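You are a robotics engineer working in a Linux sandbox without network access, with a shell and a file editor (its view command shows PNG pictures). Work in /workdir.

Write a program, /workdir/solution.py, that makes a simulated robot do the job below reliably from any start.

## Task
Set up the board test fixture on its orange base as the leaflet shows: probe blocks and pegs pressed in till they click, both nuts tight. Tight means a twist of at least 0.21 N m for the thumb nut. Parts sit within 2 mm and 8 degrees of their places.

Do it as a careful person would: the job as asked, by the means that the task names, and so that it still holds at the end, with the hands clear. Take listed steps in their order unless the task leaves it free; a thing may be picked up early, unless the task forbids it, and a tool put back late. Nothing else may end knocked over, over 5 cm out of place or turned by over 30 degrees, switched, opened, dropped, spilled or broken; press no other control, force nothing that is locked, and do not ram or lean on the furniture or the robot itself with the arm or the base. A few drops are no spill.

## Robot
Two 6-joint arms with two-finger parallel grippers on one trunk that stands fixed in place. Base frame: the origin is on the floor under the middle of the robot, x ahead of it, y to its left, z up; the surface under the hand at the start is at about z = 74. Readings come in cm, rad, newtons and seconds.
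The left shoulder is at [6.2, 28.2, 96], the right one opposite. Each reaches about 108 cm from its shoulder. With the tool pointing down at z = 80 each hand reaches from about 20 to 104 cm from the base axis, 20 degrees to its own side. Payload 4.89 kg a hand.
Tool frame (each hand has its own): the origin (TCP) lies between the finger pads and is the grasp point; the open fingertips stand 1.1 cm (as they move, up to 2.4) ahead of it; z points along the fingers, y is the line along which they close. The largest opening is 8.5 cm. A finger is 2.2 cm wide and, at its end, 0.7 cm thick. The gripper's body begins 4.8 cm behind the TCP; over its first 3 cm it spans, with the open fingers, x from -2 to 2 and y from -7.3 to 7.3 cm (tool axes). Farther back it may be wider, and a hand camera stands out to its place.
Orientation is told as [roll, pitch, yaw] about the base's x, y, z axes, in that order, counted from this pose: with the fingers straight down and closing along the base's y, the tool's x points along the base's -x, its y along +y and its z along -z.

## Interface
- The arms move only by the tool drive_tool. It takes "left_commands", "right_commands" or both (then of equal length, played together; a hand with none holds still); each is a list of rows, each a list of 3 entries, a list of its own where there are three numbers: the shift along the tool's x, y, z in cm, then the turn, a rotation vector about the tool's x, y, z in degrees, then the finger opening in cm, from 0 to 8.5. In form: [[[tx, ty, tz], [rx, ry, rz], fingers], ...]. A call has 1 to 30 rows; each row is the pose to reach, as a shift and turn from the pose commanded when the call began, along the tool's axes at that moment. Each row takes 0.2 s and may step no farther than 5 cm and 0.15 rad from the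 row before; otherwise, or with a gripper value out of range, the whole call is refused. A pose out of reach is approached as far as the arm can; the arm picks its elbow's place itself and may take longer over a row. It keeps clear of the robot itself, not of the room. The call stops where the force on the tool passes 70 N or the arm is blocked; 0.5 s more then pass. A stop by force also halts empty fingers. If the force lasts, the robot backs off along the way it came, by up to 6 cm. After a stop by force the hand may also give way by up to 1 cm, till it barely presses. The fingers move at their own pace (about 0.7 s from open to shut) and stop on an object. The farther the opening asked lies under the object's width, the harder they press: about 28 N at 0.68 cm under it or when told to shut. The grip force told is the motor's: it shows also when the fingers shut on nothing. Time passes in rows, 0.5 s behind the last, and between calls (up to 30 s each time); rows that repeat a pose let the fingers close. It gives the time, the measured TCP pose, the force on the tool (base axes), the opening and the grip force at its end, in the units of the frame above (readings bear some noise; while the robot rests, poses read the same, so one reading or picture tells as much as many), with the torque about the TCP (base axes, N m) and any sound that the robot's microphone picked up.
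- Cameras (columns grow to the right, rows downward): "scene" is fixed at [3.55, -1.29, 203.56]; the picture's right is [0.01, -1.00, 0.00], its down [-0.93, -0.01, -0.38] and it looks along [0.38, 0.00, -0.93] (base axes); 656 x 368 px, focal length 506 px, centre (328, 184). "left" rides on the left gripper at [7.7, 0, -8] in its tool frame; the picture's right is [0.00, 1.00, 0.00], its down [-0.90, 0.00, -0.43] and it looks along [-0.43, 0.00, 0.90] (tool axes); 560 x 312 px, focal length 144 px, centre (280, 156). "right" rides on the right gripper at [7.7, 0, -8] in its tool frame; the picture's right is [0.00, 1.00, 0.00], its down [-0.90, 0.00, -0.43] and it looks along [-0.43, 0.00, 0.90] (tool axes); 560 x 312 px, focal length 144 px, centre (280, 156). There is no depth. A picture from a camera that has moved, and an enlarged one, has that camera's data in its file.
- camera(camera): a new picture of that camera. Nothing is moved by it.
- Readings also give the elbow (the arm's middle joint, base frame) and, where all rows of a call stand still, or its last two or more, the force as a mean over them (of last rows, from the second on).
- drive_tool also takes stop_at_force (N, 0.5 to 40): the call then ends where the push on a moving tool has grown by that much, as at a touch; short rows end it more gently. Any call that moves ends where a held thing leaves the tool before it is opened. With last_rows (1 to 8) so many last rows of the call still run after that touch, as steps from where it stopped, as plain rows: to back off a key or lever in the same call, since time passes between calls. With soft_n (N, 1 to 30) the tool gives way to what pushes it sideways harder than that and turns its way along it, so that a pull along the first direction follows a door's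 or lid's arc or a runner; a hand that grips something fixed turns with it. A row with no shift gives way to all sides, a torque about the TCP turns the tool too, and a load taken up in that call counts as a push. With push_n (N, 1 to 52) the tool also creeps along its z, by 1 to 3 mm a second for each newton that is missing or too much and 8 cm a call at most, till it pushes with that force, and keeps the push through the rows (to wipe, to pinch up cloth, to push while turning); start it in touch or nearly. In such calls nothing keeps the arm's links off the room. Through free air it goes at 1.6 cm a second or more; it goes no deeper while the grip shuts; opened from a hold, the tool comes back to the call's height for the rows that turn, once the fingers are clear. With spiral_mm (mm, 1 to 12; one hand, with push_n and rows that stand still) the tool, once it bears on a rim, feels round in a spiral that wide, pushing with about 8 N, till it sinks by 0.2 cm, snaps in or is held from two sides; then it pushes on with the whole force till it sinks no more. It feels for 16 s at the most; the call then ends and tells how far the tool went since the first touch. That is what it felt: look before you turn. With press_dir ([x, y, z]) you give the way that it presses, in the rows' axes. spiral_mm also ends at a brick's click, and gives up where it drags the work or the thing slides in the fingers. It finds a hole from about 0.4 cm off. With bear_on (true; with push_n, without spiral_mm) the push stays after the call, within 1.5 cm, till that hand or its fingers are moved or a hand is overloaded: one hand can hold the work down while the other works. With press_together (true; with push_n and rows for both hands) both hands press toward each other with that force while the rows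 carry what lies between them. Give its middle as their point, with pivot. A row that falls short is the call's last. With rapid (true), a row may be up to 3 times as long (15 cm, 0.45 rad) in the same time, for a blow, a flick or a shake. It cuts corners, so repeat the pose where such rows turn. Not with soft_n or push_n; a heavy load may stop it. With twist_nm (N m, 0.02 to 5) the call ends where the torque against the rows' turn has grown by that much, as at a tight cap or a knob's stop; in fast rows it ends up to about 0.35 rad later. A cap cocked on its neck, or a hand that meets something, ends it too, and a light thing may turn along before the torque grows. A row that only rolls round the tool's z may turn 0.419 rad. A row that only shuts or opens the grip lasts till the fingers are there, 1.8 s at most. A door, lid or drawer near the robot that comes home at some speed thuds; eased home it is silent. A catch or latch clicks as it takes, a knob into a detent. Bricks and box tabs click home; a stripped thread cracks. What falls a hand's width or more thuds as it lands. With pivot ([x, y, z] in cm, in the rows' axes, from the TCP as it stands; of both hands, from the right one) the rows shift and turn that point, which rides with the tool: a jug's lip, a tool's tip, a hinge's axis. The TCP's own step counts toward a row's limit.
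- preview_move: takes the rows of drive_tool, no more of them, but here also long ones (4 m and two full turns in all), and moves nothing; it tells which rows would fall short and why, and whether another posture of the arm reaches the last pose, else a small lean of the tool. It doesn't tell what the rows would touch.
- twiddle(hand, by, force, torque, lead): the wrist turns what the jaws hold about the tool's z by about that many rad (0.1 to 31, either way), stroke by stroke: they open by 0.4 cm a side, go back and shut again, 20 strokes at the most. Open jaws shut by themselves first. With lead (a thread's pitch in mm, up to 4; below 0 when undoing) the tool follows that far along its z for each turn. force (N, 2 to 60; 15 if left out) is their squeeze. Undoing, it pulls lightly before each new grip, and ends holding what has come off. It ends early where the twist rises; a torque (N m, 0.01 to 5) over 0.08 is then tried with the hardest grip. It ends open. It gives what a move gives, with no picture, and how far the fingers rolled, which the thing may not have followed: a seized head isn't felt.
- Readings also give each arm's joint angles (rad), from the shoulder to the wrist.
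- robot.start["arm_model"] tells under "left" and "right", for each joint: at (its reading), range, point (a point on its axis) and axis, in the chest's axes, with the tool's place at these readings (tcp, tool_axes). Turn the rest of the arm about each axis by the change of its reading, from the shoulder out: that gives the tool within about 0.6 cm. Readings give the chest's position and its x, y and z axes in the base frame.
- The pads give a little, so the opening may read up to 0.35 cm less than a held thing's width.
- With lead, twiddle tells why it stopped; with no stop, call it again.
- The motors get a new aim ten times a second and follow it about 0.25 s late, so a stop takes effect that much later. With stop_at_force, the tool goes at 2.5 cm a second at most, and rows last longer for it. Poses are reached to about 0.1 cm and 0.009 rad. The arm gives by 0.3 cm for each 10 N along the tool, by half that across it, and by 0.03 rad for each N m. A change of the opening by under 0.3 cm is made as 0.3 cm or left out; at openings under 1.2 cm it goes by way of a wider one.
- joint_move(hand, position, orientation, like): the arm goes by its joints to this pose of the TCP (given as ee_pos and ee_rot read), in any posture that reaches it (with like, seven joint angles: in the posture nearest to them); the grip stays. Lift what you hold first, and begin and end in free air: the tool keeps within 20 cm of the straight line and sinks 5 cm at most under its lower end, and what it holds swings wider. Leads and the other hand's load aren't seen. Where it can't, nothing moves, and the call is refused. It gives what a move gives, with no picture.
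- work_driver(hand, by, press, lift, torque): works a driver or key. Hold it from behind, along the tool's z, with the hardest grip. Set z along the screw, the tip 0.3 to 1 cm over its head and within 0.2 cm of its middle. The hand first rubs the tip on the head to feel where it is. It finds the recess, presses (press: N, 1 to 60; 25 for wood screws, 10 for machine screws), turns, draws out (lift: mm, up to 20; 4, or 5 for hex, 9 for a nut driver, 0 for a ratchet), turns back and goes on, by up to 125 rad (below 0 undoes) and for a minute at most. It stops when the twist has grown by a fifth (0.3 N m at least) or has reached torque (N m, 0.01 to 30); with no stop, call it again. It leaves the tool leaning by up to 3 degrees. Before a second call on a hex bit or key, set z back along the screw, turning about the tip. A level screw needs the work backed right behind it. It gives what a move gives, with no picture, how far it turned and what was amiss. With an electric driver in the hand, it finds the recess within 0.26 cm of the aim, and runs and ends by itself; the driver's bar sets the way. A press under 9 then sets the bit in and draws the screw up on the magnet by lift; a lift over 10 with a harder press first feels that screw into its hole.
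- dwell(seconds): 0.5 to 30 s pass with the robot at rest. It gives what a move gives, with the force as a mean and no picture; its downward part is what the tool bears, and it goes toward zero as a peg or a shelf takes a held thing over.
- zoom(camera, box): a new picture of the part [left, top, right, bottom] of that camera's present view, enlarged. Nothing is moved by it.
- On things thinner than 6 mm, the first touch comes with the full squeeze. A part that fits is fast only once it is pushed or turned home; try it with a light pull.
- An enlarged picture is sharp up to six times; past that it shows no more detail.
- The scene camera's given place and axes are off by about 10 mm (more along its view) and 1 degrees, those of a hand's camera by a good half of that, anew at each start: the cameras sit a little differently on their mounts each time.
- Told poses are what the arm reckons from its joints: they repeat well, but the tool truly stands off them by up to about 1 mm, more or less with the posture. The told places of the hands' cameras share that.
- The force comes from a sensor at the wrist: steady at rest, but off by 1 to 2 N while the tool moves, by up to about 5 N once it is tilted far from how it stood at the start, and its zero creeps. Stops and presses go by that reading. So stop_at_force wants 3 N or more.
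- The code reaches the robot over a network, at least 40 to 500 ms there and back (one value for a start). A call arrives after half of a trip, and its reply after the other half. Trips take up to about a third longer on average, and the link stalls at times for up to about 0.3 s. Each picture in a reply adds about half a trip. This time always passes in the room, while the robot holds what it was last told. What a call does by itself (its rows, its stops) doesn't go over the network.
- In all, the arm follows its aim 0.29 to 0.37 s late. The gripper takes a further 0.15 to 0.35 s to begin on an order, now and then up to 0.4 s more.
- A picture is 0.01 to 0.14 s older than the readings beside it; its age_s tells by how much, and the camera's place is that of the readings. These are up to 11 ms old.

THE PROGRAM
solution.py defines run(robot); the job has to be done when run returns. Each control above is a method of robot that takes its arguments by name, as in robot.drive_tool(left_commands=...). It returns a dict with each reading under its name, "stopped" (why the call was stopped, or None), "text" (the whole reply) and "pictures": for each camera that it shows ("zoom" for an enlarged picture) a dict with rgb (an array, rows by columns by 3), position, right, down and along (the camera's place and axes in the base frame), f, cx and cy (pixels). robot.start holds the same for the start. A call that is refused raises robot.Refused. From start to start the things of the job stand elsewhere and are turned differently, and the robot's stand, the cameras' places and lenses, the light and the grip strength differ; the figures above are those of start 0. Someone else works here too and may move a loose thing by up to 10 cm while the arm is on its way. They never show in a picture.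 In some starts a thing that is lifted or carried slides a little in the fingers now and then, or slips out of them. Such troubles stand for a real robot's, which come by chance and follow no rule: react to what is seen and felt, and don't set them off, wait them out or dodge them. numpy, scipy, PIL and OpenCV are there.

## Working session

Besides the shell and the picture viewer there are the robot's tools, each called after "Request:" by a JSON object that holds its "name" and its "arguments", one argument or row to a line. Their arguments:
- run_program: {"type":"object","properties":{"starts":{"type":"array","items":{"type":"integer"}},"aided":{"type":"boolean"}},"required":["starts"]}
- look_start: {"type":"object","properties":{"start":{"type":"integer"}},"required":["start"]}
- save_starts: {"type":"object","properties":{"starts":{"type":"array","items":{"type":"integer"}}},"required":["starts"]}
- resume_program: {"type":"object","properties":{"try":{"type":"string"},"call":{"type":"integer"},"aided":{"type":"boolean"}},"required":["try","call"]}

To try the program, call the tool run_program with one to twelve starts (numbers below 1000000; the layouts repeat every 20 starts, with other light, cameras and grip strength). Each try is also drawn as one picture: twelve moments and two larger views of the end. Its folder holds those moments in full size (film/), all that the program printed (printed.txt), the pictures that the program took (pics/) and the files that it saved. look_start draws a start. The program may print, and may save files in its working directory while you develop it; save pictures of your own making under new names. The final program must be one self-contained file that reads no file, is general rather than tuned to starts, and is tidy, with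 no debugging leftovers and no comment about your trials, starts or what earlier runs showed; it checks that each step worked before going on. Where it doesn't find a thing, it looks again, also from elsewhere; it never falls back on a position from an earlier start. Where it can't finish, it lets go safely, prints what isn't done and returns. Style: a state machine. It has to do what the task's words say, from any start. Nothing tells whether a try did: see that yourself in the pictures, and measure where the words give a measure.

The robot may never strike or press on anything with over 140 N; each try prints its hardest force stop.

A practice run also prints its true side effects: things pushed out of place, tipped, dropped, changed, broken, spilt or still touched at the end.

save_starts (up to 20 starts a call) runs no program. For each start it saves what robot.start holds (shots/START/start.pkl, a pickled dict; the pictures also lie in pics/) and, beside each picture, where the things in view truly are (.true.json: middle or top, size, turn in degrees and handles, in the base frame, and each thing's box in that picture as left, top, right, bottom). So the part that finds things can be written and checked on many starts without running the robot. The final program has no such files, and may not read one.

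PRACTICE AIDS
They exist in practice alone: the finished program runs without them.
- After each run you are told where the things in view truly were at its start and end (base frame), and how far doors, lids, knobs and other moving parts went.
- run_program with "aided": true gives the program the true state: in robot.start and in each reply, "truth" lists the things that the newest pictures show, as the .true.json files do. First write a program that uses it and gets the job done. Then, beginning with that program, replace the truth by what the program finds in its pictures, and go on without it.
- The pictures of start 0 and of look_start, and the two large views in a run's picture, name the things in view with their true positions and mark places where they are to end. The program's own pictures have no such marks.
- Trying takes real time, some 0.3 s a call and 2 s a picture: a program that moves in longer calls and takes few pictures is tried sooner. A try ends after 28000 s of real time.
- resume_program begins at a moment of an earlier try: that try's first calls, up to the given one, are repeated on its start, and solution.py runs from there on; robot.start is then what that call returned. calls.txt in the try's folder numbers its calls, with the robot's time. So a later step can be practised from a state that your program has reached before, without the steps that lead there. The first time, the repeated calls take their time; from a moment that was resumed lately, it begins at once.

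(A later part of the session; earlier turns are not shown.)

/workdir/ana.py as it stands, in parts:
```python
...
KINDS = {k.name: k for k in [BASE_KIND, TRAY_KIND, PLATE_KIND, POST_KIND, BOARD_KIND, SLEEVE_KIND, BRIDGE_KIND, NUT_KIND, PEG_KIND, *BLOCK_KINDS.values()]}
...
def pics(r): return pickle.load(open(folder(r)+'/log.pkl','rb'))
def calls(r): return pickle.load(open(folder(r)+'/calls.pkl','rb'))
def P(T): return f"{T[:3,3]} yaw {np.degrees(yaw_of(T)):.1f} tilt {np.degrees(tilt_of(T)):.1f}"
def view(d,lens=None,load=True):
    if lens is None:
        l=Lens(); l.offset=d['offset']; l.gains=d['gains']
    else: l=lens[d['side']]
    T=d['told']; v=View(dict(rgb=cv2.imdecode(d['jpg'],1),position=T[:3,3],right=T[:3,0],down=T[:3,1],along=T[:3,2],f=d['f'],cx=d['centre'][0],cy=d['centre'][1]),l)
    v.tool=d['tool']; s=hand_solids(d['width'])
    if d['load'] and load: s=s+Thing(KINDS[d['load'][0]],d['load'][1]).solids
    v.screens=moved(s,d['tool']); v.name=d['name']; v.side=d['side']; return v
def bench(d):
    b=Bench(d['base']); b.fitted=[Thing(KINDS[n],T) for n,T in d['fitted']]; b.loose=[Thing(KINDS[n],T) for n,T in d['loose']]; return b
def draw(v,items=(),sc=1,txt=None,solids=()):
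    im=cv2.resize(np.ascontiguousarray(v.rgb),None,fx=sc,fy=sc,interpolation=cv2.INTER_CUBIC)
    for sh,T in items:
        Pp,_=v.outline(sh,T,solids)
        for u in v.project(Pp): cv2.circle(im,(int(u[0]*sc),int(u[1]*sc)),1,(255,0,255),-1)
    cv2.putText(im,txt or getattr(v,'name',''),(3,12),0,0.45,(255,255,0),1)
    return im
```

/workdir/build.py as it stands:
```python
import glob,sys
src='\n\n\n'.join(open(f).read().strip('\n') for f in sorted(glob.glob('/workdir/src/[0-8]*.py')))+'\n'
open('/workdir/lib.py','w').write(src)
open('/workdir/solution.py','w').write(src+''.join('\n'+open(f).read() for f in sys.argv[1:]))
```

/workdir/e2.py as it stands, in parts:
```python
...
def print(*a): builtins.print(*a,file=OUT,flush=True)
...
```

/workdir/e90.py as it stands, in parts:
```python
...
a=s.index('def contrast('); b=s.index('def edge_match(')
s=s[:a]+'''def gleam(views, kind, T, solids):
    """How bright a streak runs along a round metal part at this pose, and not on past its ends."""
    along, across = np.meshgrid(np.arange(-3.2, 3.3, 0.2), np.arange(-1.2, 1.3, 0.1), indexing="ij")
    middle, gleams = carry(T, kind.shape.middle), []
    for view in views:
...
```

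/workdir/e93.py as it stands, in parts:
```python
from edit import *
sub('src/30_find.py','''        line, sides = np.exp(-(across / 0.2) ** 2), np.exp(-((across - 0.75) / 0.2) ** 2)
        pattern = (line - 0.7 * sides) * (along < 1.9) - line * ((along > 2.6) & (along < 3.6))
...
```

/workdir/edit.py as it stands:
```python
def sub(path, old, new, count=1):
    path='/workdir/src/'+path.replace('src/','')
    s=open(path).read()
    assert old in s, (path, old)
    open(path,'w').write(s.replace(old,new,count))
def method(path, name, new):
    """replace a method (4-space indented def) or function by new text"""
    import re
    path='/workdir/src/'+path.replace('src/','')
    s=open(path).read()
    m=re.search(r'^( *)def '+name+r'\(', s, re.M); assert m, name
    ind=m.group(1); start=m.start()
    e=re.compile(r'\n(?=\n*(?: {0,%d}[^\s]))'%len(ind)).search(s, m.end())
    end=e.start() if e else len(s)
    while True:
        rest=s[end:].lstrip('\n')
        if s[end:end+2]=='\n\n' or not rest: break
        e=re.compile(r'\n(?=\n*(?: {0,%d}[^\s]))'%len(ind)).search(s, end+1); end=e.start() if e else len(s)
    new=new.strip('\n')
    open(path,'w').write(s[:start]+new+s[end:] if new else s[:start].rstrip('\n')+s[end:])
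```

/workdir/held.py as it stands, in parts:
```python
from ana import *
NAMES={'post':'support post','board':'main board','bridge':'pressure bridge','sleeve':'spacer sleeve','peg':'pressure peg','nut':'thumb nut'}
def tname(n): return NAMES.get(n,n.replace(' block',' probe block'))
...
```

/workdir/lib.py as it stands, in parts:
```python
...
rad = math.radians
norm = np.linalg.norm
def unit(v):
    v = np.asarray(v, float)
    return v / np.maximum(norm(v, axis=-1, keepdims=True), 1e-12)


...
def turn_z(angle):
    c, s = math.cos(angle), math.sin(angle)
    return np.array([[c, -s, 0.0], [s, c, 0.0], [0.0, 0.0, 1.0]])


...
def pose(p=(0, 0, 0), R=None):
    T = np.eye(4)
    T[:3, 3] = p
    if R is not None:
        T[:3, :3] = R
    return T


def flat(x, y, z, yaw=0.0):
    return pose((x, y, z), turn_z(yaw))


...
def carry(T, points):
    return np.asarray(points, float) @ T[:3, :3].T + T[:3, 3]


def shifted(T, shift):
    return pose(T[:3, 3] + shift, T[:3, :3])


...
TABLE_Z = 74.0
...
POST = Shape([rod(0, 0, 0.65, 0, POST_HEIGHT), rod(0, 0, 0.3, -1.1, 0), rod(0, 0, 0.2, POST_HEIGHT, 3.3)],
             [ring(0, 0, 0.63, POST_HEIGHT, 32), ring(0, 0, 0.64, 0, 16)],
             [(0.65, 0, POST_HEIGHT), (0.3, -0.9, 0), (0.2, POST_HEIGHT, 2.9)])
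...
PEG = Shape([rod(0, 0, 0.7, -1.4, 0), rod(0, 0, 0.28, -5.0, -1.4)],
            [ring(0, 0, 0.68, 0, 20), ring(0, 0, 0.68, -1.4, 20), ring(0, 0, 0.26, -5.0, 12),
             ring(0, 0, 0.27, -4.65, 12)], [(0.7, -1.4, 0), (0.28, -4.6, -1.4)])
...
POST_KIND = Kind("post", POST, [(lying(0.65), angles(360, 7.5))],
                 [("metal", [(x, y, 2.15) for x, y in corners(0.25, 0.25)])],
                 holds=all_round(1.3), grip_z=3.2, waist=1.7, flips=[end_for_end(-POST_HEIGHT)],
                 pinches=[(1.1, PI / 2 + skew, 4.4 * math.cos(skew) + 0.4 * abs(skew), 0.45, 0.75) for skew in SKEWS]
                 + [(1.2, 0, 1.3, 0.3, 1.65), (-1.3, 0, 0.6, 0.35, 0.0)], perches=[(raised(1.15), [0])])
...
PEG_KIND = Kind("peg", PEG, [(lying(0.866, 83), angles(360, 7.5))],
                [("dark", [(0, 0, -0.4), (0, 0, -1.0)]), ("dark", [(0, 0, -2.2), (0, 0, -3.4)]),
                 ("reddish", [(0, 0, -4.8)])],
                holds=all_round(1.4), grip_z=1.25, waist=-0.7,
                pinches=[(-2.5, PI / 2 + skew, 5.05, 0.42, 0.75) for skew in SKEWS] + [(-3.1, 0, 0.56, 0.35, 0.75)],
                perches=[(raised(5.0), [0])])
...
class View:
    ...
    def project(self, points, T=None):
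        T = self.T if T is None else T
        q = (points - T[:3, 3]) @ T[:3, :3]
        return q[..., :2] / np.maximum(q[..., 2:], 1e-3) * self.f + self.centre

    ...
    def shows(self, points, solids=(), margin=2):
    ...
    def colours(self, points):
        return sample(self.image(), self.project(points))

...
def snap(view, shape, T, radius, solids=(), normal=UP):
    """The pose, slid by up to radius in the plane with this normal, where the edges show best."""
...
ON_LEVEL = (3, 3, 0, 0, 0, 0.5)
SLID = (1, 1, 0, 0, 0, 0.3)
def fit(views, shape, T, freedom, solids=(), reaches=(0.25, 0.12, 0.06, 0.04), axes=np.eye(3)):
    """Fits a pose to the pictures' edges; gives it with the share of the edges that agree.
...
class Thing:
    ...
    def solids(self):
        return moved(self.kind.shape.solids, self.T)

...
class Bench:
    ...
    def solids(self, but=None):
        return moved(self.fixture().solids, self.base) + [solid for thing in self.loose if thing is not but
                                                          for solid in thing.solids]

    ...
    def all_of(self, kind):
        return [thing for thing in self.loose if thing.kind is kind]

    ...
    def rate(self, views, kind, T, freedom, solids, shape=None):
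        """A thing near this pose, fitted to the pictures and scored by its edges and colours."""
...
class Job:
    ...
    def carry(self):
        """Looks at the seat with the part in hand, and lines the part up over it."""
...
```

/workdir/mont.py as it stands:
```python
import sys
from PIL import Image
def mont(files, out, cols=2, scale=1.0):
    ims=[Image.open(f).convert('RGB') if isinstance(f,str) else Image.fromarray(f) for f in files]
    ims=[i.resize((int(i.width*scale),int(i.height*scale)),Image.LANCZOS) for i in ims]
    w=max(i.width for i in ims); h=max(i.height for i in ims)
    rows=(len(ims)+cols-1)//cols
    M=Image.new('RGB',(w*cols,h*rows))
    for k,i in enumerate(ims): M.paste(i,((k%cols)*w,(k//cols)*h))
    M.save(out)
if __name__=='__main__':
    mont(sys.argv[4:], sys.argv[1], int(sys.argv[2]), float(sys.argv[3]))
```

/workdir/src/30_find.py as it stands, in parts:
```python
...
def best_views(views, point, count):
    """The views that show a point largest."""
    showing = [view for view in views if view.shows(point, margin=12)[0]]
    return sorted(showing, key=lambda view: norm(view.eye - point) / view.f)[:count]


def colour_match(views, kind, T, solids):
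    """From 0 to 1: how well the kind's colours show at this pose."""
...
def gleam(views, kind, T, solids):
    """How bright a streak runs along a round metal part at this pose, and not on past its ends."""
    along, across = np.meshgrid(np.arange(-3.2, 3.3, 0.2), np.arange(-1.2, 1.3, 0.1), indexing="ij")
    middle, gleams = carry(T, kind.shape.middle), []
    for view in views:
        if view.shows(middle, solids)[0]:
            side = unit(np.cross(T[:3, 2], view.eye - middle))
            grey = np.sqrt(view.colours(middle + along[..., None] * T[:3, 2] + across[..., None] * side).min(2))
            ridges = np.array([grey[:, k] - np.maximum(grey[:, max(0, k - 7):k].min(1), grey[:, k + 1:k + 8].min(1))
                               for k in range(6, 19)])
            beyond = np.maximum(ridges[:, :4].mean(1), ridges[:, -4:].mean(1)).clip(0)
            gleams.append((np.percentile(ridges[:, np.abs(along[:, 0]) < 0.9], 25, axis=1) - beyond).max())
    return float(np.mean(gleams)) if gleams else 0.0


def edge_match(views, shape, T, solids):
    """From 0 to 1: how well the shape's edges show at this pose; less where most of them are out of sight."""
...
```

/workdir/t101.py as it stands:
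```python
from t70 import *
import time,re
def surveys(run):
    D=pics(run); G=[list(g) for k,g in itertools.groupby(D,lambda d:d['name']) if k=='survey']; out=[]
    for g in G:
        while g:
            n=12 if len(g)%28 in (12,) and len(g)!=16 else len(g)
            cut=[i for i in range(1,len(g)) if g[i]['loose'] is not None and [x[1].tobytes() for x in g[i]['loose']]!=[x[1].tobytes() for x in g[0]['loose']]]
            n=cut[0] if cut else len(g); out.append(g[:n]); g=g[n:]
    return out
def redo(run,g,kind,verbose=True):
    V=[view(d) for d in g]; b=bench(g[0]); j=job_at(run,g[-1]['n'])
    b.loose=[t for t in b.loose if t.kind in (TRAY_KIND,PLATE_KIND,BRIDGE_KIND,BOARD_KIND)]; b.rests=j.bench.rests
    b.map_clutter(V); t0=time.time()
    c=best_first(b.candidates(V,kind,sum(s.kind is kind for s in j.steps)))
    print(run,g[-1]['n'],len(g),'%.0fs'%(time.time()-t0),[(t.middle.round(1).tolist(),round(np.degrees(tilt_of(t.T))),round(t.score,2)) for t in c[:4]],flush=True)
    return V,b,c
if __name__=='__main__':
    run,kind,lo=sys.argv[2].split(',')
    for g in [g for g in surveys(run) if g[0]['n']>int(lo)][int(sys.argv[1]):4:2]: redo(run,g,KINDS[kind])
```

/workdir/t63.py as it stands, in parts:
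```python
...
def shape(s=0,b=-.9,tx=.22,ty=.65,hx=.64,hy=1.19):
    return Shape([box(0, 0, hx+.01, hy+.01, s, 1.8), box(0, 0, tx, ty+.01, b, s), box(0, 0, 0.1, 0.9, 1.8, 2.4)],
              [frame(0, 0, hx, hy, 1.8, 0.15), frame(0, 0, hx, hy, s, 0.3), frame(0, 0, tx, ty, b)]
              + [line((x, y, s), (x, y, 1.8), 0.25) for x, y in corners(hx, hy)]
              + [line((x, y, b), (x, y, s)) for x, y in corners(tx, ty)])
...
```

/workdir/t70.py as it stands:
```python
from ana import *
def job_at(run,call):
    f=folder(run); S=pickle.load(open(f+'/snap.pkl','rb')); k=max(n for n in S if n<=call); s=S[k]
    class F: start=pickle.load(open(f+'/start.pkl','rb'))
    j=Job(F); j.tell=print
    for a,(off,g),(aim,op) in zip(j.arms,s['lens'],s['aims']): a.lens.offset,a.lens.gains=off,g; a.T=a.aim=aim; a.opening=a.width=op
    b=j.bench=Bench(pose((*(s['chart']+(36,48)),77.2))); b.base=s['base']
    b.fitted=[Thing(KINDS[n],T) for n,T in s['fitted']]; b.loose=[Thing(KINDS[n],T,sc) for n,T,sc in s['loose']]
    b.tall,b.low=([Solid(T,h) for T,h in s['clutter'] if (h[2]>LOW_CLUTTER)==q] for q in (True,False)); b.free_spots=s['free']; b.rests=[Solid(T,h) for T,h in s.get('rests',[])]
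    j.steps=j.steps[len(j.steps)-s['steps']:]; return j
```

```bash
cd /workdir; cat > t115.py <<'EOF'
from ana import *
run=sys.argv[1]; a,b=int(sys.argv[2]),int(sys.argv[3]); kind=KINDS[sys.argv[4]]
g=[d for d in pics(run) if a<=d['n']<=b]; ims=[]
V=[view(d) for d in g]; B=bench(g[0])
for v,d in zip(V,g):
    ims.append(draw(v,[(t.kind.shape,t.T) for t in bench(d).loose if t.kind is kind],1,f"{d['name']} {d['n']}"))
    print(d['n'],v.rgb.shape,v.eye)
h=max(i.shape[0] for i in ims); w=max(i.shape[1] for i in ims)
mont([cv2.copyMakeBorder(i,0,h-i.shape[0],0,w-i.shape[1],0) for i in ims],'v/a.png',int(sys.argv[5]) if len(sys.argv)>5 else 2,float(sys.argv[6]) if len(sys.argv)>6 else 1)
EOF
python t115.py 33_167 492 497 peg; sed -n 820,834p runs/033_start167/log.txt | cut -c1-200
```

```text
492 (312, 560, 3) [53.63 10.43 94.02]
495 (312, 560, 3) [62.05 12.48 94.54]
497 (312, 560, 3) [55.   12.4  94.51]
== check [board 8] t=903 cpu=320 call=491
      #492 pic 160 right
    misfit: 0.17770186589164372 board [53.68  3.15 79.97] yaw -90.1 tilt 0.0 score 0.65
== choose [sleeve 9] t=903 cpu=320 call=492
    plan: True right peg at [54.36 17.1  74.56] tilt 223 w 5.05 open 7.2 cost 1.19 final False [65.93 24.01 74.87]
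== locate [sleeve 9] t=903 cpu=322 call=492
      #493 drive_tool 21  t=910 r p=[60.47 16.82 86.91] F=[ 0.3 -1.   0.3] Mz=0.00 w=2.69 g=0 
      #494 drive_tool 4  t=912 r p=[61.96 19.7  86.9 ] F=[ 0.1 -1.   0.6] Mz=-0.01 w=2.69 g=0 
      #495 pic 161 right
    refit: False peg [56.84 17.11 74.87] yaw -179.7 tilt 83.0 score 0.45
      #496 drive_tool 2  t=913 r p=[54.91 19.6  86.85] F=[ 0.9 -0.2 -0.3] Mz=0.00 w=2.69 g=0 
      #497 pic 162 right
    refit: False peg [56.84 17.11 74.87] yaw -179.7 tilt 83.0 score 0.45
!! The peg is not where it was seen; looking again.
== survey [sleeve 9] t=913 cpu=325 call=497
```

View /workdir/v/a.png

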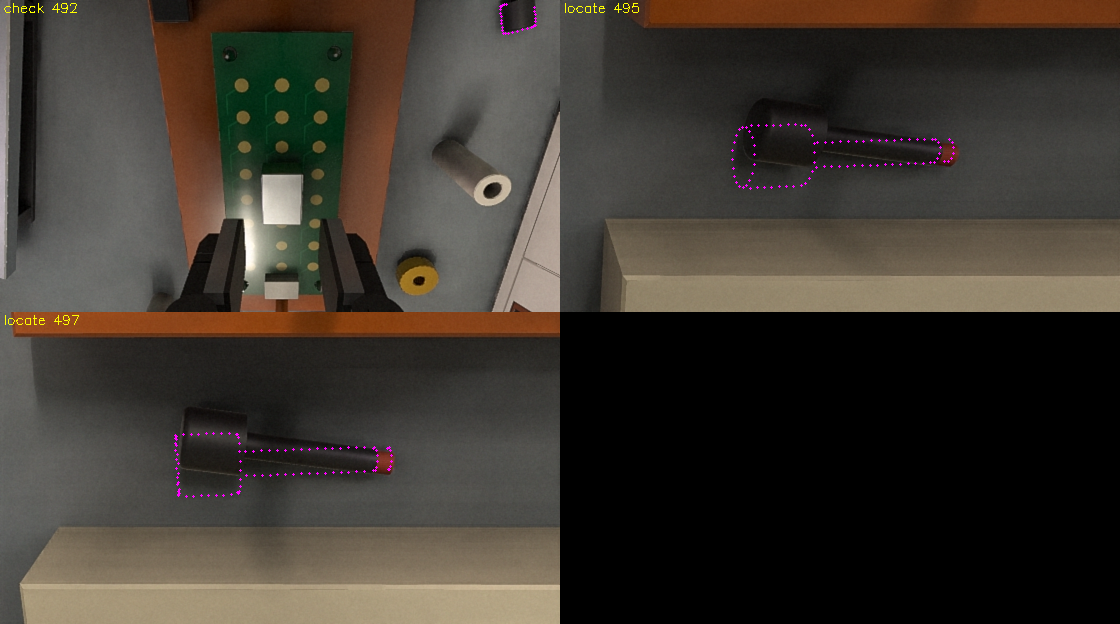

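```bash
cd /workdir; cat > t116.py <<'EOF'
from ana import *
g=[d for d in pics('33_167') if 493<=d['n']<=497]
V=[view(d) for d in g]; b=bench(g[0]); th=min(b.all_of(PEG_KIND),key=lambda t:norm(t.middle-(54.3,16.8,74.6))); so=b.solids(th)
for k in (1,2):
  for dy in (0,-.1,-.2,.1):
    T=pose(th.middle,turn_z(dy))@shifted(th.T,-th.middle)
    for sn in (0,1):
        X=snap(V[k-1],PEG,T,.8,so) if sn else T
        r=b.rate(V[:k],PEG_KIND,X,SLID,so); T2,share=fit(V[:k],PEG,r.T,SLID,so,reaches=(.1,))
        print(k,dy,sn,P(r.T),'%.2f share %.2f edge %.2f col %.2f'%(r.score,share,edge_match(V[:k],PEG,r.T,so),colour_match(V[:k],PEG_KIND,r.T,so)))
print(V[0].lens.gains, V[0].colours(carry(r.T,[(0,0,-.7),(0,0,-3),(0,0,-4.8),(0,2,-3)])))
EOF
python t116.py; grep -n "peg \[5[0-9]" runs/033_start167/log.txt | head; grep -hE "refit: (True|False) peg" runs/0{28,29,30,33}_*/log.txt | awk '{print $NF}' | sort -n | awk '{a[NR]=$1} END{for(i=0;i<=20;i++) printf "%s ", a[int(1+i*(NR-1)/20)]; print NR}'
```

```text
1 0 0 [56.77 16.88 74.87] yaw 177.1 tilt 83.0 0.25 share 0.29 edge 0.28 col 0.91
1 0 1 [56.76 16.78 74.87] yaw 175.8 tilt 83.0 0.29 share 0.38 edge 0.32 col 0.87
1 -0.1 0 [56.76 16.79 74.87] yaw 176.0 tilt 83.0 0.28 share 0.36 edge 0.31 col 0.88
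1 -0.1 1 [56.73 16.57 74.87] yaw 173.1 tilt 83.0 0.37 share 0.61 edge 0.34 col 1.00
1 -0.2 0 [56.63 16.44 74.87] yaw 167.9 tilt 83.0 0.46 share 0.50 edge 0.40 col 1.00
1 -0.2 1 [56.61 16.41 74.87] yaw 169.3 tilt 83.0 0.39 share 0.51 edge 0.37 col 1.00
1 0.1 0 [56.77 17.17 74.87] yaw -177.7 tilt 83.0 0.23 share 0.20 edge 0.23 col 1.00
1 0.1 1 [56.73 17.62 74.87] yaw -173.8 tilt 83.0 0.20 share 0.22 edge 0.20 col 1.00
2 0 0 [56.77 16.92 74.87] yaw 178.0 tilt 83.0 0.32 share 0.34 edge 0.32 col 1.00
2 0 1 [56.76 16.9  74.87] yaw 177.9 tilt 83.0 0.33 share 0.34 edge 0.33 col 1.00
2 -0.1 0 [56.77 16.91 74.87] yaw 177.4 tilt 83.0 0.34 share 0.41 edge 0.32 col 1.00
2 -0.1 1 [56.76 16.74 74.87] yaw 175.3 tilt 83.0 0.36 share 0.38 edge 0.34 col 1.00
2 -0.2 0 [56.7  16.44 74.87] yaw 168.2 tilt 83.0 0.35 share 0.42 edge 0.35 col 1.00
2 -0.2 1 [56.72 16.44 74.87] yaw 171.3 tilt 83.0 0.53 share 0.64 edge 0.46 col 1.00
2 0.1 0 [56.76 17.16 74.87] yaw -177.4 tilt 83.0 0.24 share 0.27 edge 0.23 col 1.00
2 0.1 1 [56.77 17.41 74.87] yaw -175.9 tilt 83.0 0.25 share 0.27 edge 0.23 col 1.00
[1.26 1.32 1.39] [[0.29 0.3  0.28]
 [0.49 0.47 0.43]
 [0.68 0.55 0.58]
 [0.33 0.33 0.32]]
71:        peg [56.85 17.19 74.87] yaw -179.4 tilt 83.0 0.53
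178:        peg [56.84 17.03 74.87] yaw -179.8 tilt 83.0 0.53
249:        peg [56.84 17.18 74.87] yaw -179.6 tilt 83.0 0.45
372:        peg [56.86 17.12 74.87] yaw 179.6 tilt 83.0 0.50
537:        peg [56.83 17.05 74.87] yaw 178.8 tilt 83.0 0.52
668:        peg [56.84 17.11 74.87] yaw -179.7 tilt 83.0 0.45
829:    refit: False peg [56.84 17.11 74.87] yaw -179.7 tilt 83.0 score 0.45
832:    refit: False peg [56.84 17.11 74.87] yaw -179.7 tilt 83.0 score 0.45
866:        peg [56.23 10.19 78.07] yaw -177.0 tilt 83.0 0.36
1038:        peg [51.75  4.23 80.67] yaw -88.0 tilt 83.0 0.33
0.30 0.51 0.54 0.57 0.58 0.59 0.61 0.62 0.63 0.64 0.65 0.65 0.66 0.67 0.67 0.68 0.69 0.69 0.70 0.71 1.00 405
```

```bash
cd /workdir; n=$(grep -n "DROP bridge" runs/033_start160/log.txt | cut -d: -f1); tail -n +$n runs/033_start160/log.txt | grep -E "^(== (locate|pick)|!!|    (plan|refit))|        bridge|drive_tool 1  .* g=[1-9]" | cut -c1-170 | head -34; python - <<'EOF'
from ana import *
for run in ('33_160','33_175','33_170'):
    C=calls(run); last=None
    for c in C:
        for t in c.get('truth',[]):
            if t['name']=='pressure bridge':
                k=(tuple(t['centre']),t['yaw'],t['tilt'])
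                if k!=last and (last is None or norm(np.subtract(k[0],last[0]))>.25): print(run,c['n'],c['state'],k); last=k
EOF
```

```text
      #425 drive_tool 1  t=779 r p=[48.76 -1.28 92.35] F=[-0.7 -0.2 -0.2] Mz=-0.01 w=0.00 g=22 
!! carry: dropped on purpose
        bridge [49.06 -1.78 75.  ] yaw 95.4 tilt 0.0 0.42
    plan: True right bridge at [49.06 -1.78 74.5 ] tilt 0 w 5.2 open 7.4 cost 0.71 final True [63.8  -1.99 83.4 ]
== locate [bridge 11] t=809 cpu=213 call=453
    refit: True bridge [49.48 -1.88 75.  ] yaw 95.3 tilt 0.0 score 0.39
    refit: True bridge [49.04 -1.86 75.  ] yaw 95.3 tilt 0.0 score 0.38
    plan: True right bridge at [49.04 -1.86 74.5 ] tilt 0 w 5.2 open 7.4 cost 0.63 final True [63.8  -1.99 83.4 ]
    refit: True bridge [49.05 -1.96 75.  ] yaw 95.3 tilt 0.0 score 0.36
== pick [bridge 11] t=849 cpu=214 call=460
      #467 drive_tool 1  t=859 r p=[49.   -1.91 76.81] F=[-2.7 -1.4  9. ] Mz=0.11 w=0.99 g=28 stopped in row 1 (right hand): the held thing left the tool; 
!! pick: the fingers missed the bridge
        bridge [55.93 45.8  75.  ] yaw 179.3 tilt 0.0 0.33
    plan: True left bridge at [55.93 45.8  74.5 ] tilt 0 w 5.2 open 7.4 cost 0.89 final True [63.78 -2.06 83.4 ]
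== locate [bridge 11] t=889 cpu=250 call=495
    refit: False bridge [55.93 45.8  75.  ] yaw 179.3 tilt 0.0 score 0.33
    refit: False bridge [55.93 45.8  75.  ] yaw 179.3 tilt 0.0 score 0.33
!! The bridge is not where it was seen; looking again.
        bridge [54.67 44.9  76.8 ] yaw 1.1 tilt 0.0 0.37
    plan: True left bridge at [54.67 44.9  76.3 ] tilt 0 w 5.2 open 7.4 cost 0.75 final True [63.78 -2.03 83.4 ]
== locate [bridge 11] t=947 cpu=282 call=519
    refit: False bridge [54.67 44.9  76.8 ] yaw 1.1 tilt 0.0 score 0.37
    refit: False bridge [54.67 44.9  76.8 ] yaw 1.1 tilt 0.0 score 0.37
!! The bridge is not where it was seen; looking again.
        bridge [58.87 44.74 76.8 ] yaw -0.4 tilt 0.0 0.36
    plan: True left bridge at [58.87 44.74 76.3 ] tilt 0 w 5.2 open 7.4 cost 0.79 final True [63.8 -2.  83.4]
== locate [bridge 11] t=1009 cpu=322 call=549
    refit: False bridge [58.87 44.74 76.8 ] yaw -0.4 tilt 0.0 score 0.36
    refit: False bridge [58.87 44.74 76.8 ] yaw -0.4 tilt 0.0 score 0.36
!! The bridge is not where it was seen; looking again.
        bridge [57.69 46.   75.  ] yaw 177.0 tilt 0.0 0.32
    plan: True left bridge at [57.69 46.   74.5 ] tilt 0 w 5.2 open 7.4 cost 0.94 final True [63.81 -2.06 83.4 ]
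== locate [bridge 11] t=1070 cpu=358 call=579
    refit: False bridge [57.69 46.   75.  ] yaw 177.0 tilt 0.0 score 0.32
33_160 1 calibrate ((44.9, -2.3, 76.3), -87.0, 0)
33_160 423 pick ((44.9, -2.4, 77.8), -87.0, 0)
33_160 424 carry ((49.1, -1.8, 75.6), -85.0, 26)
33_160 467 pick ((49.0, -1.7, 76.6), -84.0, 91)
33_175 1 calibrate ((49.2, 3.0, 76.3), -92.0, 0)
33_175 649 pick ((49.1, 3.0, 77.9), -92.0, 0)
33_175 650 carry ((55.0, 7.0, 74.8), -131.0, 2)
33_170 1 calibrate ((39.2, 3.0, 76.3), -92.0, 0)
33_170 377 pick ((39.1, 3.0, 77.9), -92.0, 0)
33_170 378 carry ((43.9, 8.8, 90.7), -99.0, 0)
33_170 380 carry ((46.0, 6.8, 74.5), -99.0, 180)
```

```bash
cd /workdir; for r in 175 170; do n=$(grep -n "DROP bridge" runs/033_start$r/log.txt | cut -d: -f1); tail -n +$n runs/033_start$r/log.txt | grep -E "^(== (locate|pick)|!!|    (plan|refit))|        bridge|stop_at_force" | cut -c1-190 | head -22; echo; done
```

```text
!! carry: dropped on purpose
        bridge [54.95  7.   75.  ] yaw 49.6 tilt 0.0 0.81
    plan: True right bridge at [54.95  7.   74.5 ] tilt 0 w 5.2 open 6.0 cost 2.43 final True [66.    1.52 83.4 ]
== locate [bridge 11] t=1529 cpu=433 call=673
    refit: True bridge [54.98  7.04 75.  ] yaw 49.1 tilt 0.0 score 0.75
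    plan: True right bridge at [54.98  7.04 74.5 ] tilt 0 w 5.2 open 6.0 cost 2.19 final True [66.    1.52 83.4 ]
    refit: True bridge [54.99  6.91 75.31] yaw 49.4 tilt 1.2 score 0.90
== pick [bridge 11] t=1570 cpu=434 call=678
      #680 drive_tool 7 {'stop_at_force': 8} t=1575 r p=[55.06  6.96 77.01] F=[-0.5 -1.6  0.3] Mz=0.02 w=6.00 g=0 stopped in row 7 (right hand): force; 
!! pick: the fingers met something on their way to the bridge
        bridge [54.93  7.01 75.  ] yaw 49.6 tilt 0.0 0.77
    plan: True left bridge at [54.93  7.01 74.5 ] tilt 0 w 5.2 open 6.0 cost 2.62 final True [66.    1.55 83.4 ]
== locate [bridge 11] t=1614 cpu=466 call=708
    refit: True bridge [55.03  6.95 75.  ] yaw 50.3 tilt 0.0 score 0.74
    plan: True left bridge at [55.03  6.95 74.5 ] tilt 0 w 5.2 open 6.0 cost 2.70 final True [66.    1.55 83.4 ]
    refit: True bridge [54.94  7.01 75.28] yaw 49.6 tilt 2.0 score 0.92
== pick [bridge 11] t=1657 cpu=466 call=713
      #715 drive_tool 7 {'stop_at_force': 8} t=1662 l p=[54.96  7.04 76.97] F=[ 1.2 -0.9  1.3] Mz=-0.02 w=6.00 g=1 stopped in row 7 (left hand): force; 
!! pick: the fingers met something on their way to the bridge
        bridge [54.94  6.98 75.  ] yaw 49.6 tilt 0.0 0.83
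    plan: True right bridge at [54.94  6.98 74.5 ] tilt 0 w 5.2 open 6.0 cost 4.49 final True [66.01  1.52 83.4 ]
== locate [bridge 11] t=1701 cpu=498 call=743

!! carry: dropped on purpose
!! The bridge isn't in its place; looking for it.
        bridge [45.85  6.74 75.  ] yaw 80.8 tilt 0.0 0.66
    plan: False
    plan: False
!! No bridge is within reach; looking again.
    refit: True bridge [45.95  6.72 75.  ] yaw 81.3 tilt 0.0 score 0.77
    plan: False
        bridge [45.92  6.76 75.  ] yaw 81.2 tilt 0.0 0.70
    plan: False
!! No bridge is within reach; looking again.
    refit: True bridge [45.92  6.68 75.  ] yaw 81.3 tilt 0.0 score 0.74
    plan: False
        bridge [45.92  6.78 75.  ] yaw 81.3 tilt 0.0 0.75
    plan: False
!! No bridge is within reach; looking again.
    refit: True bridge [45.95  6.66 75.  ] yaw 81.3 tilt 0.0 score 0.73
    plan: False
    plan: True left peg at [39.82  8.09 74.56] tilt 60 w 1.4 open 2.6 cost 0.72 final False [64.88 29.11 74.87]
== locate [bridge 11] t=872 cpu=263 call=465
    refit: True peg [37.24  8.12 74.87] yaw -0.9 tilt 83.0 score 0.45
    refit: True peg [37.26  8.49 74.87] yaw -0.9 tilt 83.0 score 0.40
```

```bash
cd /workdir; for r in 172 178 163 175; do echo "### $r"; n=$(grep -n "DROP post" runs/033_start$r/log.txt | tail -1 | cut -d: -f1); tail -n +$n runs/033_start$r/log.txt | grep -E "^(== (examine|pick)|!!|    (plan: T|refit))|        post" | grep -v "tilt 0.0" | cut -c1-150 | uniq | head -17; done; cat > t117.py <<'EOF'
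from ana import *
# pictures of the true place of a lost part in the last surveys
ims=[]
for run,c,kind in [('33_172',(54.1,14.6,74.7),'post'),('33_178',(68.9,10,76),'post'),('33_163',(65.3,1.9,74.6),'post'),('33_162',(61.9,3.5,75.7),'yellow block'),('33_164',(70.5,12.6,75.7),'red block'),('33_163',(61,-4.6,78.4),'green block'),('33_168',(74.6,-1.6,78.1),'sleeve')]:
    c=np.array(c); L=[d for d in pics(run) if d['step']==kind][-70:]; V=[view(d) for d in L]; so=bench(L[-1]).solids()
    W=sorted([(v,d) for v,d in zip(V,L) if v.shows(c,margin=20)[0]],key=lambda p:norm(p[0].eye-c)/p[0].f*(1+3*norm(unit(p[0].eye-c)[:2])))
    for v,d in [W[0],W[len(W)//4],W[len(W)//2]]:
        u=v.project(c[None])[0]; k=260/(13*v.f/norm(v.eye-c)); im=cv2.copyMakeBorder(draw(v,[],k,' '),200,200,200,200,0)
        im=im[int(u[1]*k+70):int(u[1]*k+330),int(u[0]*k+70):int(u[0]*k+330)].copy(); cv2.putText(im,f"{run} {d['name']} {d['n']}",(3,14),0,.5,(255,255,0),1); ims.append(im)
mont(ims,'v/a.png',6,.95)
EOF
python t117.py
```

```text
### 172
!! carry: dropped on purpose
!! The post isn't in its place; looking for it.
        post [54.69 11.   77.85] yaw -159.0 tilt 90.0 0.70
        post [ 69.51 -18.74  74.65] yaw -108.4 tilt 90.0 0.61
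        post [55.51 14.59 74.65] yaw -2.2 tilt 90.0 0.60
    plan: True right post at [55.72 11.39 77.85] tilt 75 w 1.3 open 2.1 cost 2.32 final False [62.28  6.27 74.65]
    refit: True post [54.64 11.02 77.85] yaw -159.0 tilt 90.0 score 1.02
    plan: True right post at [55.67 11.4  77.85] tilt 180 w 1.3 open 2.5 cost 1.06 final False [62.28  6.27 74.65]
    refit: True post [54.65 11.03 77.85] yaw -159.0 tilt 90.0 score 0.89
== pick [post 5] t=512 cpu=159 call=274
    plan: True left post at [63.06  7.04 74.65] tilt 45 w 1.3 open 2.5 cost 1.24 final True [52.6   8.65 77.2 ]
    refit: True post [62.3   6.48 74.65] yaw -135.0 tilt 90.0 score 0.85
    plan: True left post at [63.08  7.25 74.65] tilt 45 w 1.3 open 2.5 cost 0.96 final True [52.6   8.65 77.2 ]
    refit: True post [62.29  6.47 74.65] yaw -135.0 tilt 90.0 score 0.80
== pick [post 5] t=543 cpu=162 call=290
!! No post is within reach; looking again.
== examine [post 6] t=574 cpu=163 call=307
### 178
!! carry: dropped on purpose
!! The post isn't in its place; looking for it.
        post [70.98  5.62 77.85] yaw -160.9 tilt 90.0 0.67
        post [ 85.82 -19.61  74.65] yaw -89.7 tilt 90.0 0.59
    plan: True right post at [72.02  5.98 77.85] tilt 180 w 1.3 open 2.5 cost 1.20 final False [80.99 -0.58 74.65]
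    refit: True post [70.98  5.62 77.85] yaw -160.9 tilt 90.0 score 1.02
    plan: True right post at [72.02  5.98 77.85] tilt 180 w 1.3 open 2.5 cost 1.06 final False [80.99 -0.58 74.65]
    refit: True post [70.99  5.63 77.85] yaw -160.9 tilt 90.0 score 0.96
== pick [post 5] t=746 cpu=234 call=415
    plan: True right post at [59.88 19.26 79.12] tilt 0 w 1.3 open 2.5 cost 0.16 final True [70.73  4.03 77.2 ]
    plan: True right post at [59.95 19.48 79.12] tilt 0 w 1.3 open 2.5 cost 0.38 final True [70.73  4.03 77.2 ]
== pick [post 5] t=774 cpu=236 call=434
    plan: True right post at [80.99 -1.68 74.65] tilt 30 w 1.3 open 2.5 cost 0.16 final True [66.59 -7.93 77.2 ]
    refit: True post [80.98 -0.52 74.65] yaw 90.0 tilt 90.0 score 0.79
    plan: True right post at [80.98 -1.62 74.65] tilt 45 w 1.3 open 2.5 cost 0.06 final True [66.59 -7.93 77.2 ]
    refit: True post [80.98 -0.52 74.65] yaw 90.0 tilt 90.0 score 0.85
== pick [post 6] t=804 cpu=238 call=456
### 163
!! carry: dropped on purpose
        post [79.54 -9.83 74.65] yaw 83.6 tilt 90.0 0.55
!! No post is within reach; looking again.
== examine [post 7] t=723 cpu=370 call=410
    refit: False post [79.54 -9.83 74.65] yaw 83.6 tilt 90.0 score 0.55
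!! The post is not where it was seen; looking again.
        post [64.37  1.3  74.65] yaw 171.9 tilt 90.0 0.77
    plan: True right post at [65.45  1.15 74.65] tilt 223 w 4.3632146555268365 open 6.6 cost 0.62 final False [65.23 17.92 74.65]
    refit: True post [64.41  1.29 74.65] yaw 171.9 tilt 90.0 score 0.92
    plan: True right post at [65.49  1.11 74.65] tilt 223 w 4.3632146555268365 open 6.6 cost 0.18 final False [65.23 17.92 74.65]
    refit: True post [64.4   1.1  74.65] yaw 171.9 tilt 90.0 score 0.64
== pick [post 7] t=829 cpu=437 call=445
!! pick: the fingers missed the post
        post [ 79.44 -14.32  74.65] yaw -97.6 tilt 90.0 0.56
!! No post is within reach; looking again.
== examine [post 7] t=860 cpu=477 call=471
    refit: False post [ 79.44 -14.32  74.65] yaw -97.6 tilt 90.0 score 0.56
### 175
!! carry: dropped on purpose
        post [81.15 -4.87 74.65] yaw -81.4 tilt 90.0 0.59
    plan: True left post at [52.23 26.47 79.12] tilt 0 w 1.3 open 2.5 cost 0.12 final True [69.97  6.5  77.2 ]
    plan: True left post at [52.24 26.41 79.12] tilt 0 w 1.3 open 2.5 cost 0.06 final True [69.97  6.5  77.2 ]
== pick [post 4] t=644 cpu=137 call=282
    plan: True left post at [66.02 26.87 79.12] tilt 0 w 1.3 open 2.5 cost 0.11 final True [72.19  3.05 77.2 ]
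    plan: True left post at [66.04 26.89 79.12] tilt 0 w 1.3 open 2.5 cost 0.06 final True [72.19  3.05 77.2 ]
== pick [post 5] t=680 cpu=139 call=300
    plan: True left post at [56.83 26.61 79.12] tilt 0 w 1.3 open 2.5 cost 0.14 final True [59.84  0.07 77.2 ]
    plan: True left post at [56.89 26.62 79.12] tilt 0 w 1.3 open 2.5 cost 0.06 final True [59.84  0.07 77.2 ]
== pick [post 6] t=724 cpu=141 call=324
!! No post is within reach; looking again.
== examine [post 7] t=754 cpu=141 call=339
    refit: False post [81.15 -4.87 74.65] yaw -81.4 tilt 90.0 score 0.59
!! The post is not where it was seen; looking again.
        post [80.71 -0.39 74.65] yaw 102.1 tilt 90.0 0.52
!! No post is within reach; looking again.
```

View /workdir/v/a.png

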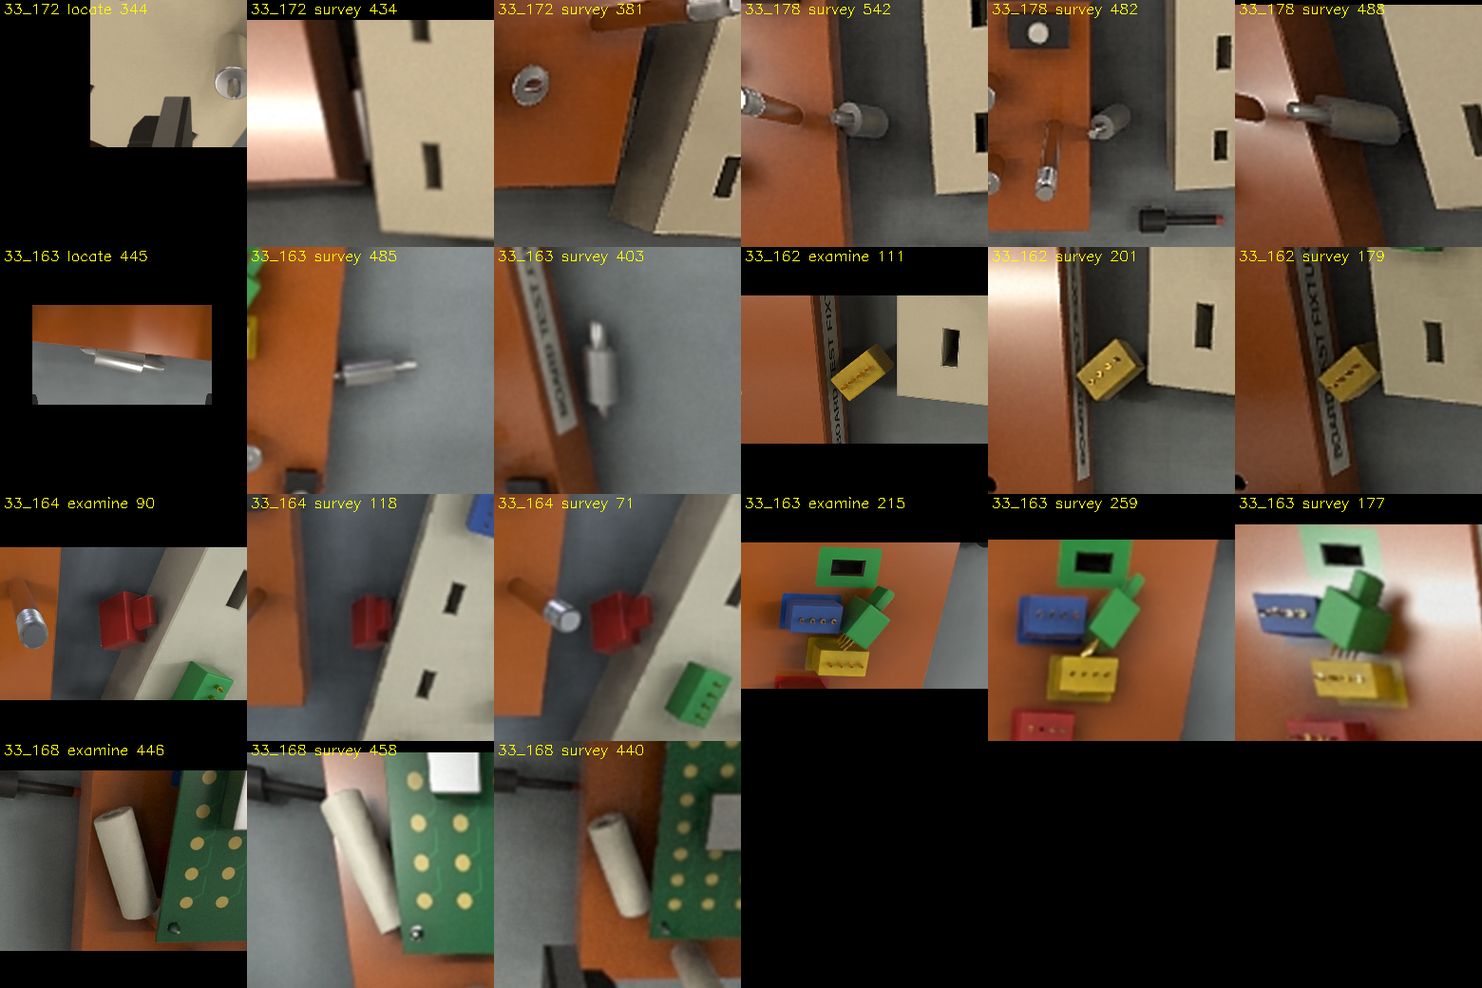

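```bash
cd /workdir; grep -E "^        post .*tilt 90" runs/033_*/log.txt | awk '{gsub(/[\[\]]/," "); print $1,$3,$4,$5,$7,$NF}' | sed 's/runs.033_start//; s/.log.txt://' | awk '$2>76 || $3<-12' | column -c 200; cat > t118.py <<'EOF'
from t101 import *
ims=[]
for run,c,yaw in [('33_163',(79.54,-9.83),83.6),('33_163',(79.44,-14.32),-97.6),('33_175',(81.15,-4.87),-81.4),('33_178',(85.82,-19.61),-89.7),('33_172',(69.51,-18.74),-108.4)]:
    T=flat(*c,TABLE_Z,rad(yaw))@POST_KIND.rests[0][0]; m=carry(T,POST.middle); best=None
    for g in surveys(run):
        if g[0]['step']!='post': continue
        V=best_views([view(d) for d in g],m,4); b=bench(g[0]); so=[s for t in b.loose if not t.kind.is_small for s in t.solids]
        t=b.rate(V,POST_KIND,T,ON_LEVEL,so)
        if best is None or t.score>best[0].score: best=t,V,so
    t,V,so=best; print(run,t.score,[round(gleam([v],POST_KIND,t.T,so),2) for v in V],edge_match(V,POST,t.T,so),colour_match(V,POST_KIND,t.T,so))
    for v in V:
        u=v.project(m[None])[0]; k=260/(9*v.f/norm(v.eye-m)); im=cv2.copyMakeBorder(draw(v,[(POST,t.T)],k,' '),200,200,200,200,0)
        im=im[int(u[1]*k+70):int(u[1]*k+330),int(u[0]*k+70):int(u[0]*k+330)].copy(); cv2.putText(im,f"{run}",(3,14),0,.5,(255,255,0),1); ims.append(im)
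mont(ims,'v/a.png',8,.7)
EOF
python t118.py
```

```text
33_163 0.5544540914562903 [0.27, 0.29, 0.28, 0.29] 0.39647335455595895 1.0
33_163 0.6163578422280165 [0.3, 0.28, 0.26, 0.26] 0.41642088712090847 1.0
33_175 0.6342301851593962 [0.44, 0.35, 0.37] 0.41858493190578056 1.0
33_178 0.5951481819882698 [0.2, 0.21] 0.35857362512220065 1.0
33_172 0.6147087983916859 [0.33, 0.38] 0.3863195392158608 0.8824503153562546bash: column: command not found
```

View /workdir/v/a.png

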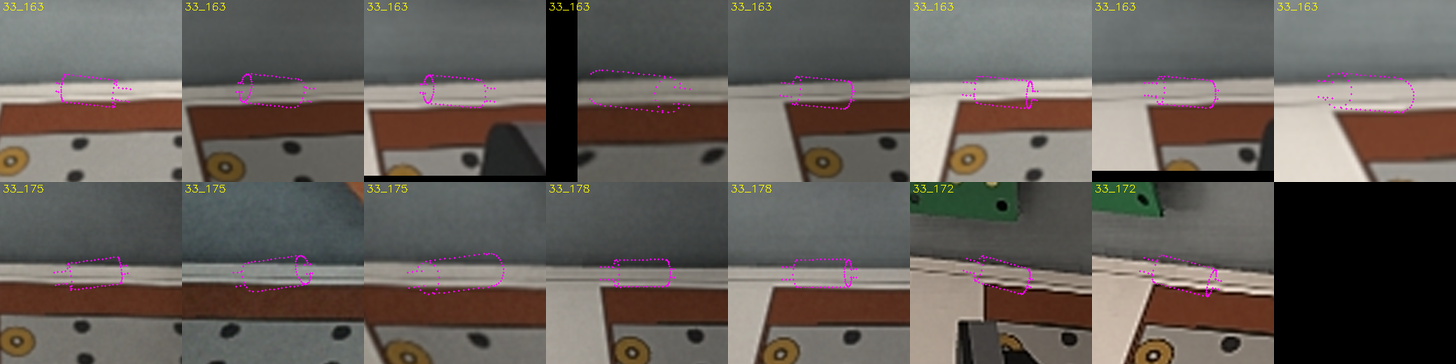

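```bash
cd /workdir; cat > e94.py <<'EOF'
from edit import *
sub('src/30_find.py','''            beyond = np.maximum(ridges[:, :4].mean(1), ridges[:, -4:].mean(1)).clip(0)
            gleams.append((np.percentile(ridges[:, np.abs(along[:, 0]) < 0.9], 25, axis=1) - beyond).max())
''','''            beyond = max(ridges[:, :4].mean(1).max(), ridges[:, -4:].mean(1).max(), 0.0)
            gleams.append(np.percentile(ridges[:, np.abs(along[:, 0]) < 0.9], 25, axis=1).max() - beyond)
''')
EOF
python e94.py; python build.py > /dev/null; python t118.py; cat > t119.py <<'EOF'
from t107 import *
def g2(r,mode):
    out=[]
    for c,sh in r['strips']:
        if not sh[16,12]: continue
        g=np.sqrt(c.min(2))
        ridge=np.array([g[:,k]-np.maximum(g[:,max(0,k-7):k].min(1),g[:,k+1:k+8].min(1)) for k in range(6,19)])
        body=np.percentile(ridge[:,np.abs(U)<.9],25,axis=1); a,b=ridge[:,:4].mean(1),ridge[:,-4:].mean(1)
        if mode==0: out.append((body-np.maximum(a,b).clip(0)).max())
        if mode==1: out.append(body.max()-max(a.max(),b.max(),0))
        if mode==2: out.append(body.max()-(max(a.max(),0)+max(b.max(),0))/2)
    return np.mean(out) if out else 0
for mode in (0,1,2):
  for close in (False,True):
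    S=[r for r in R if r['close']==close]
    print(mode,close,'true',np.sort([g2(r,mode) for r in S if r['l']==2])[:10].round(2),'false',np.sort([g2(r,mode) for r in S if r['l']==0])[::-1][:8].round(2))
EOF
python t119.py
```

```text
33_163 0.1571881177495566 [-0.02, -0.05, -0.02] 0.37775794285190684 1.0
33_163 0.15408946055700412 [0.01, -0.01, -0.04, -0.01] 0.41642088712090847 1.0
33_175 0.15855754628984906 [0.01, -0.06, 0.01] 0.41858493190578056 1.0
33_178 0.17479654254950305 [-0.01, 0.01] 0.3767266612799945 1.0
33_172 0.15367719959792148 [-0.0, -0.02] 0.3863195392158608 0.8824503153562546
0 False true [0.13 0.14 0.2  0.23 0.27 0.28 0.28 0.29 0.29 0.32] false [0.46 0.4  0.37 0.35 0.29 0.23 0.2  0.13]
0 True true [0.21 0.21 0.22 0.23 0.24 0.27 0.29 0.36 0.38 0.43] false [0.13 0.09 0.07 0.04 0.04 0.04 0.04 0.04]
1 False true [-0.05 -0.05 -0.02  0.21  0.26  0.27  0.28  0.28  0.29  0.3 ] false [0.25 0.15 0.13 0.1  0.08 0.06 0.06 0.04]
1 True true [0.15 0.21 0.22 0.22 0.24 0.26 0.28 0.3  0.33 0.37] false [0.09 0.06 0.04 0.04 0.03 0.02 0.02 0.01]
2 False true [0.04 0.12 0.13 0.23 0.27 0.27 0.28 0.29 0.29 0.32] false [0.42 0.3  0.22 0.22 0.22 0.21 0.17 0.11]
2 True true [0.18 0.21 0.22 0.23 0.24 0.26 0.28 0.33 0.38 0.41] false [0.12 0.1  0.08 0.06 0.06 0.05 0.03 0.03]
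```

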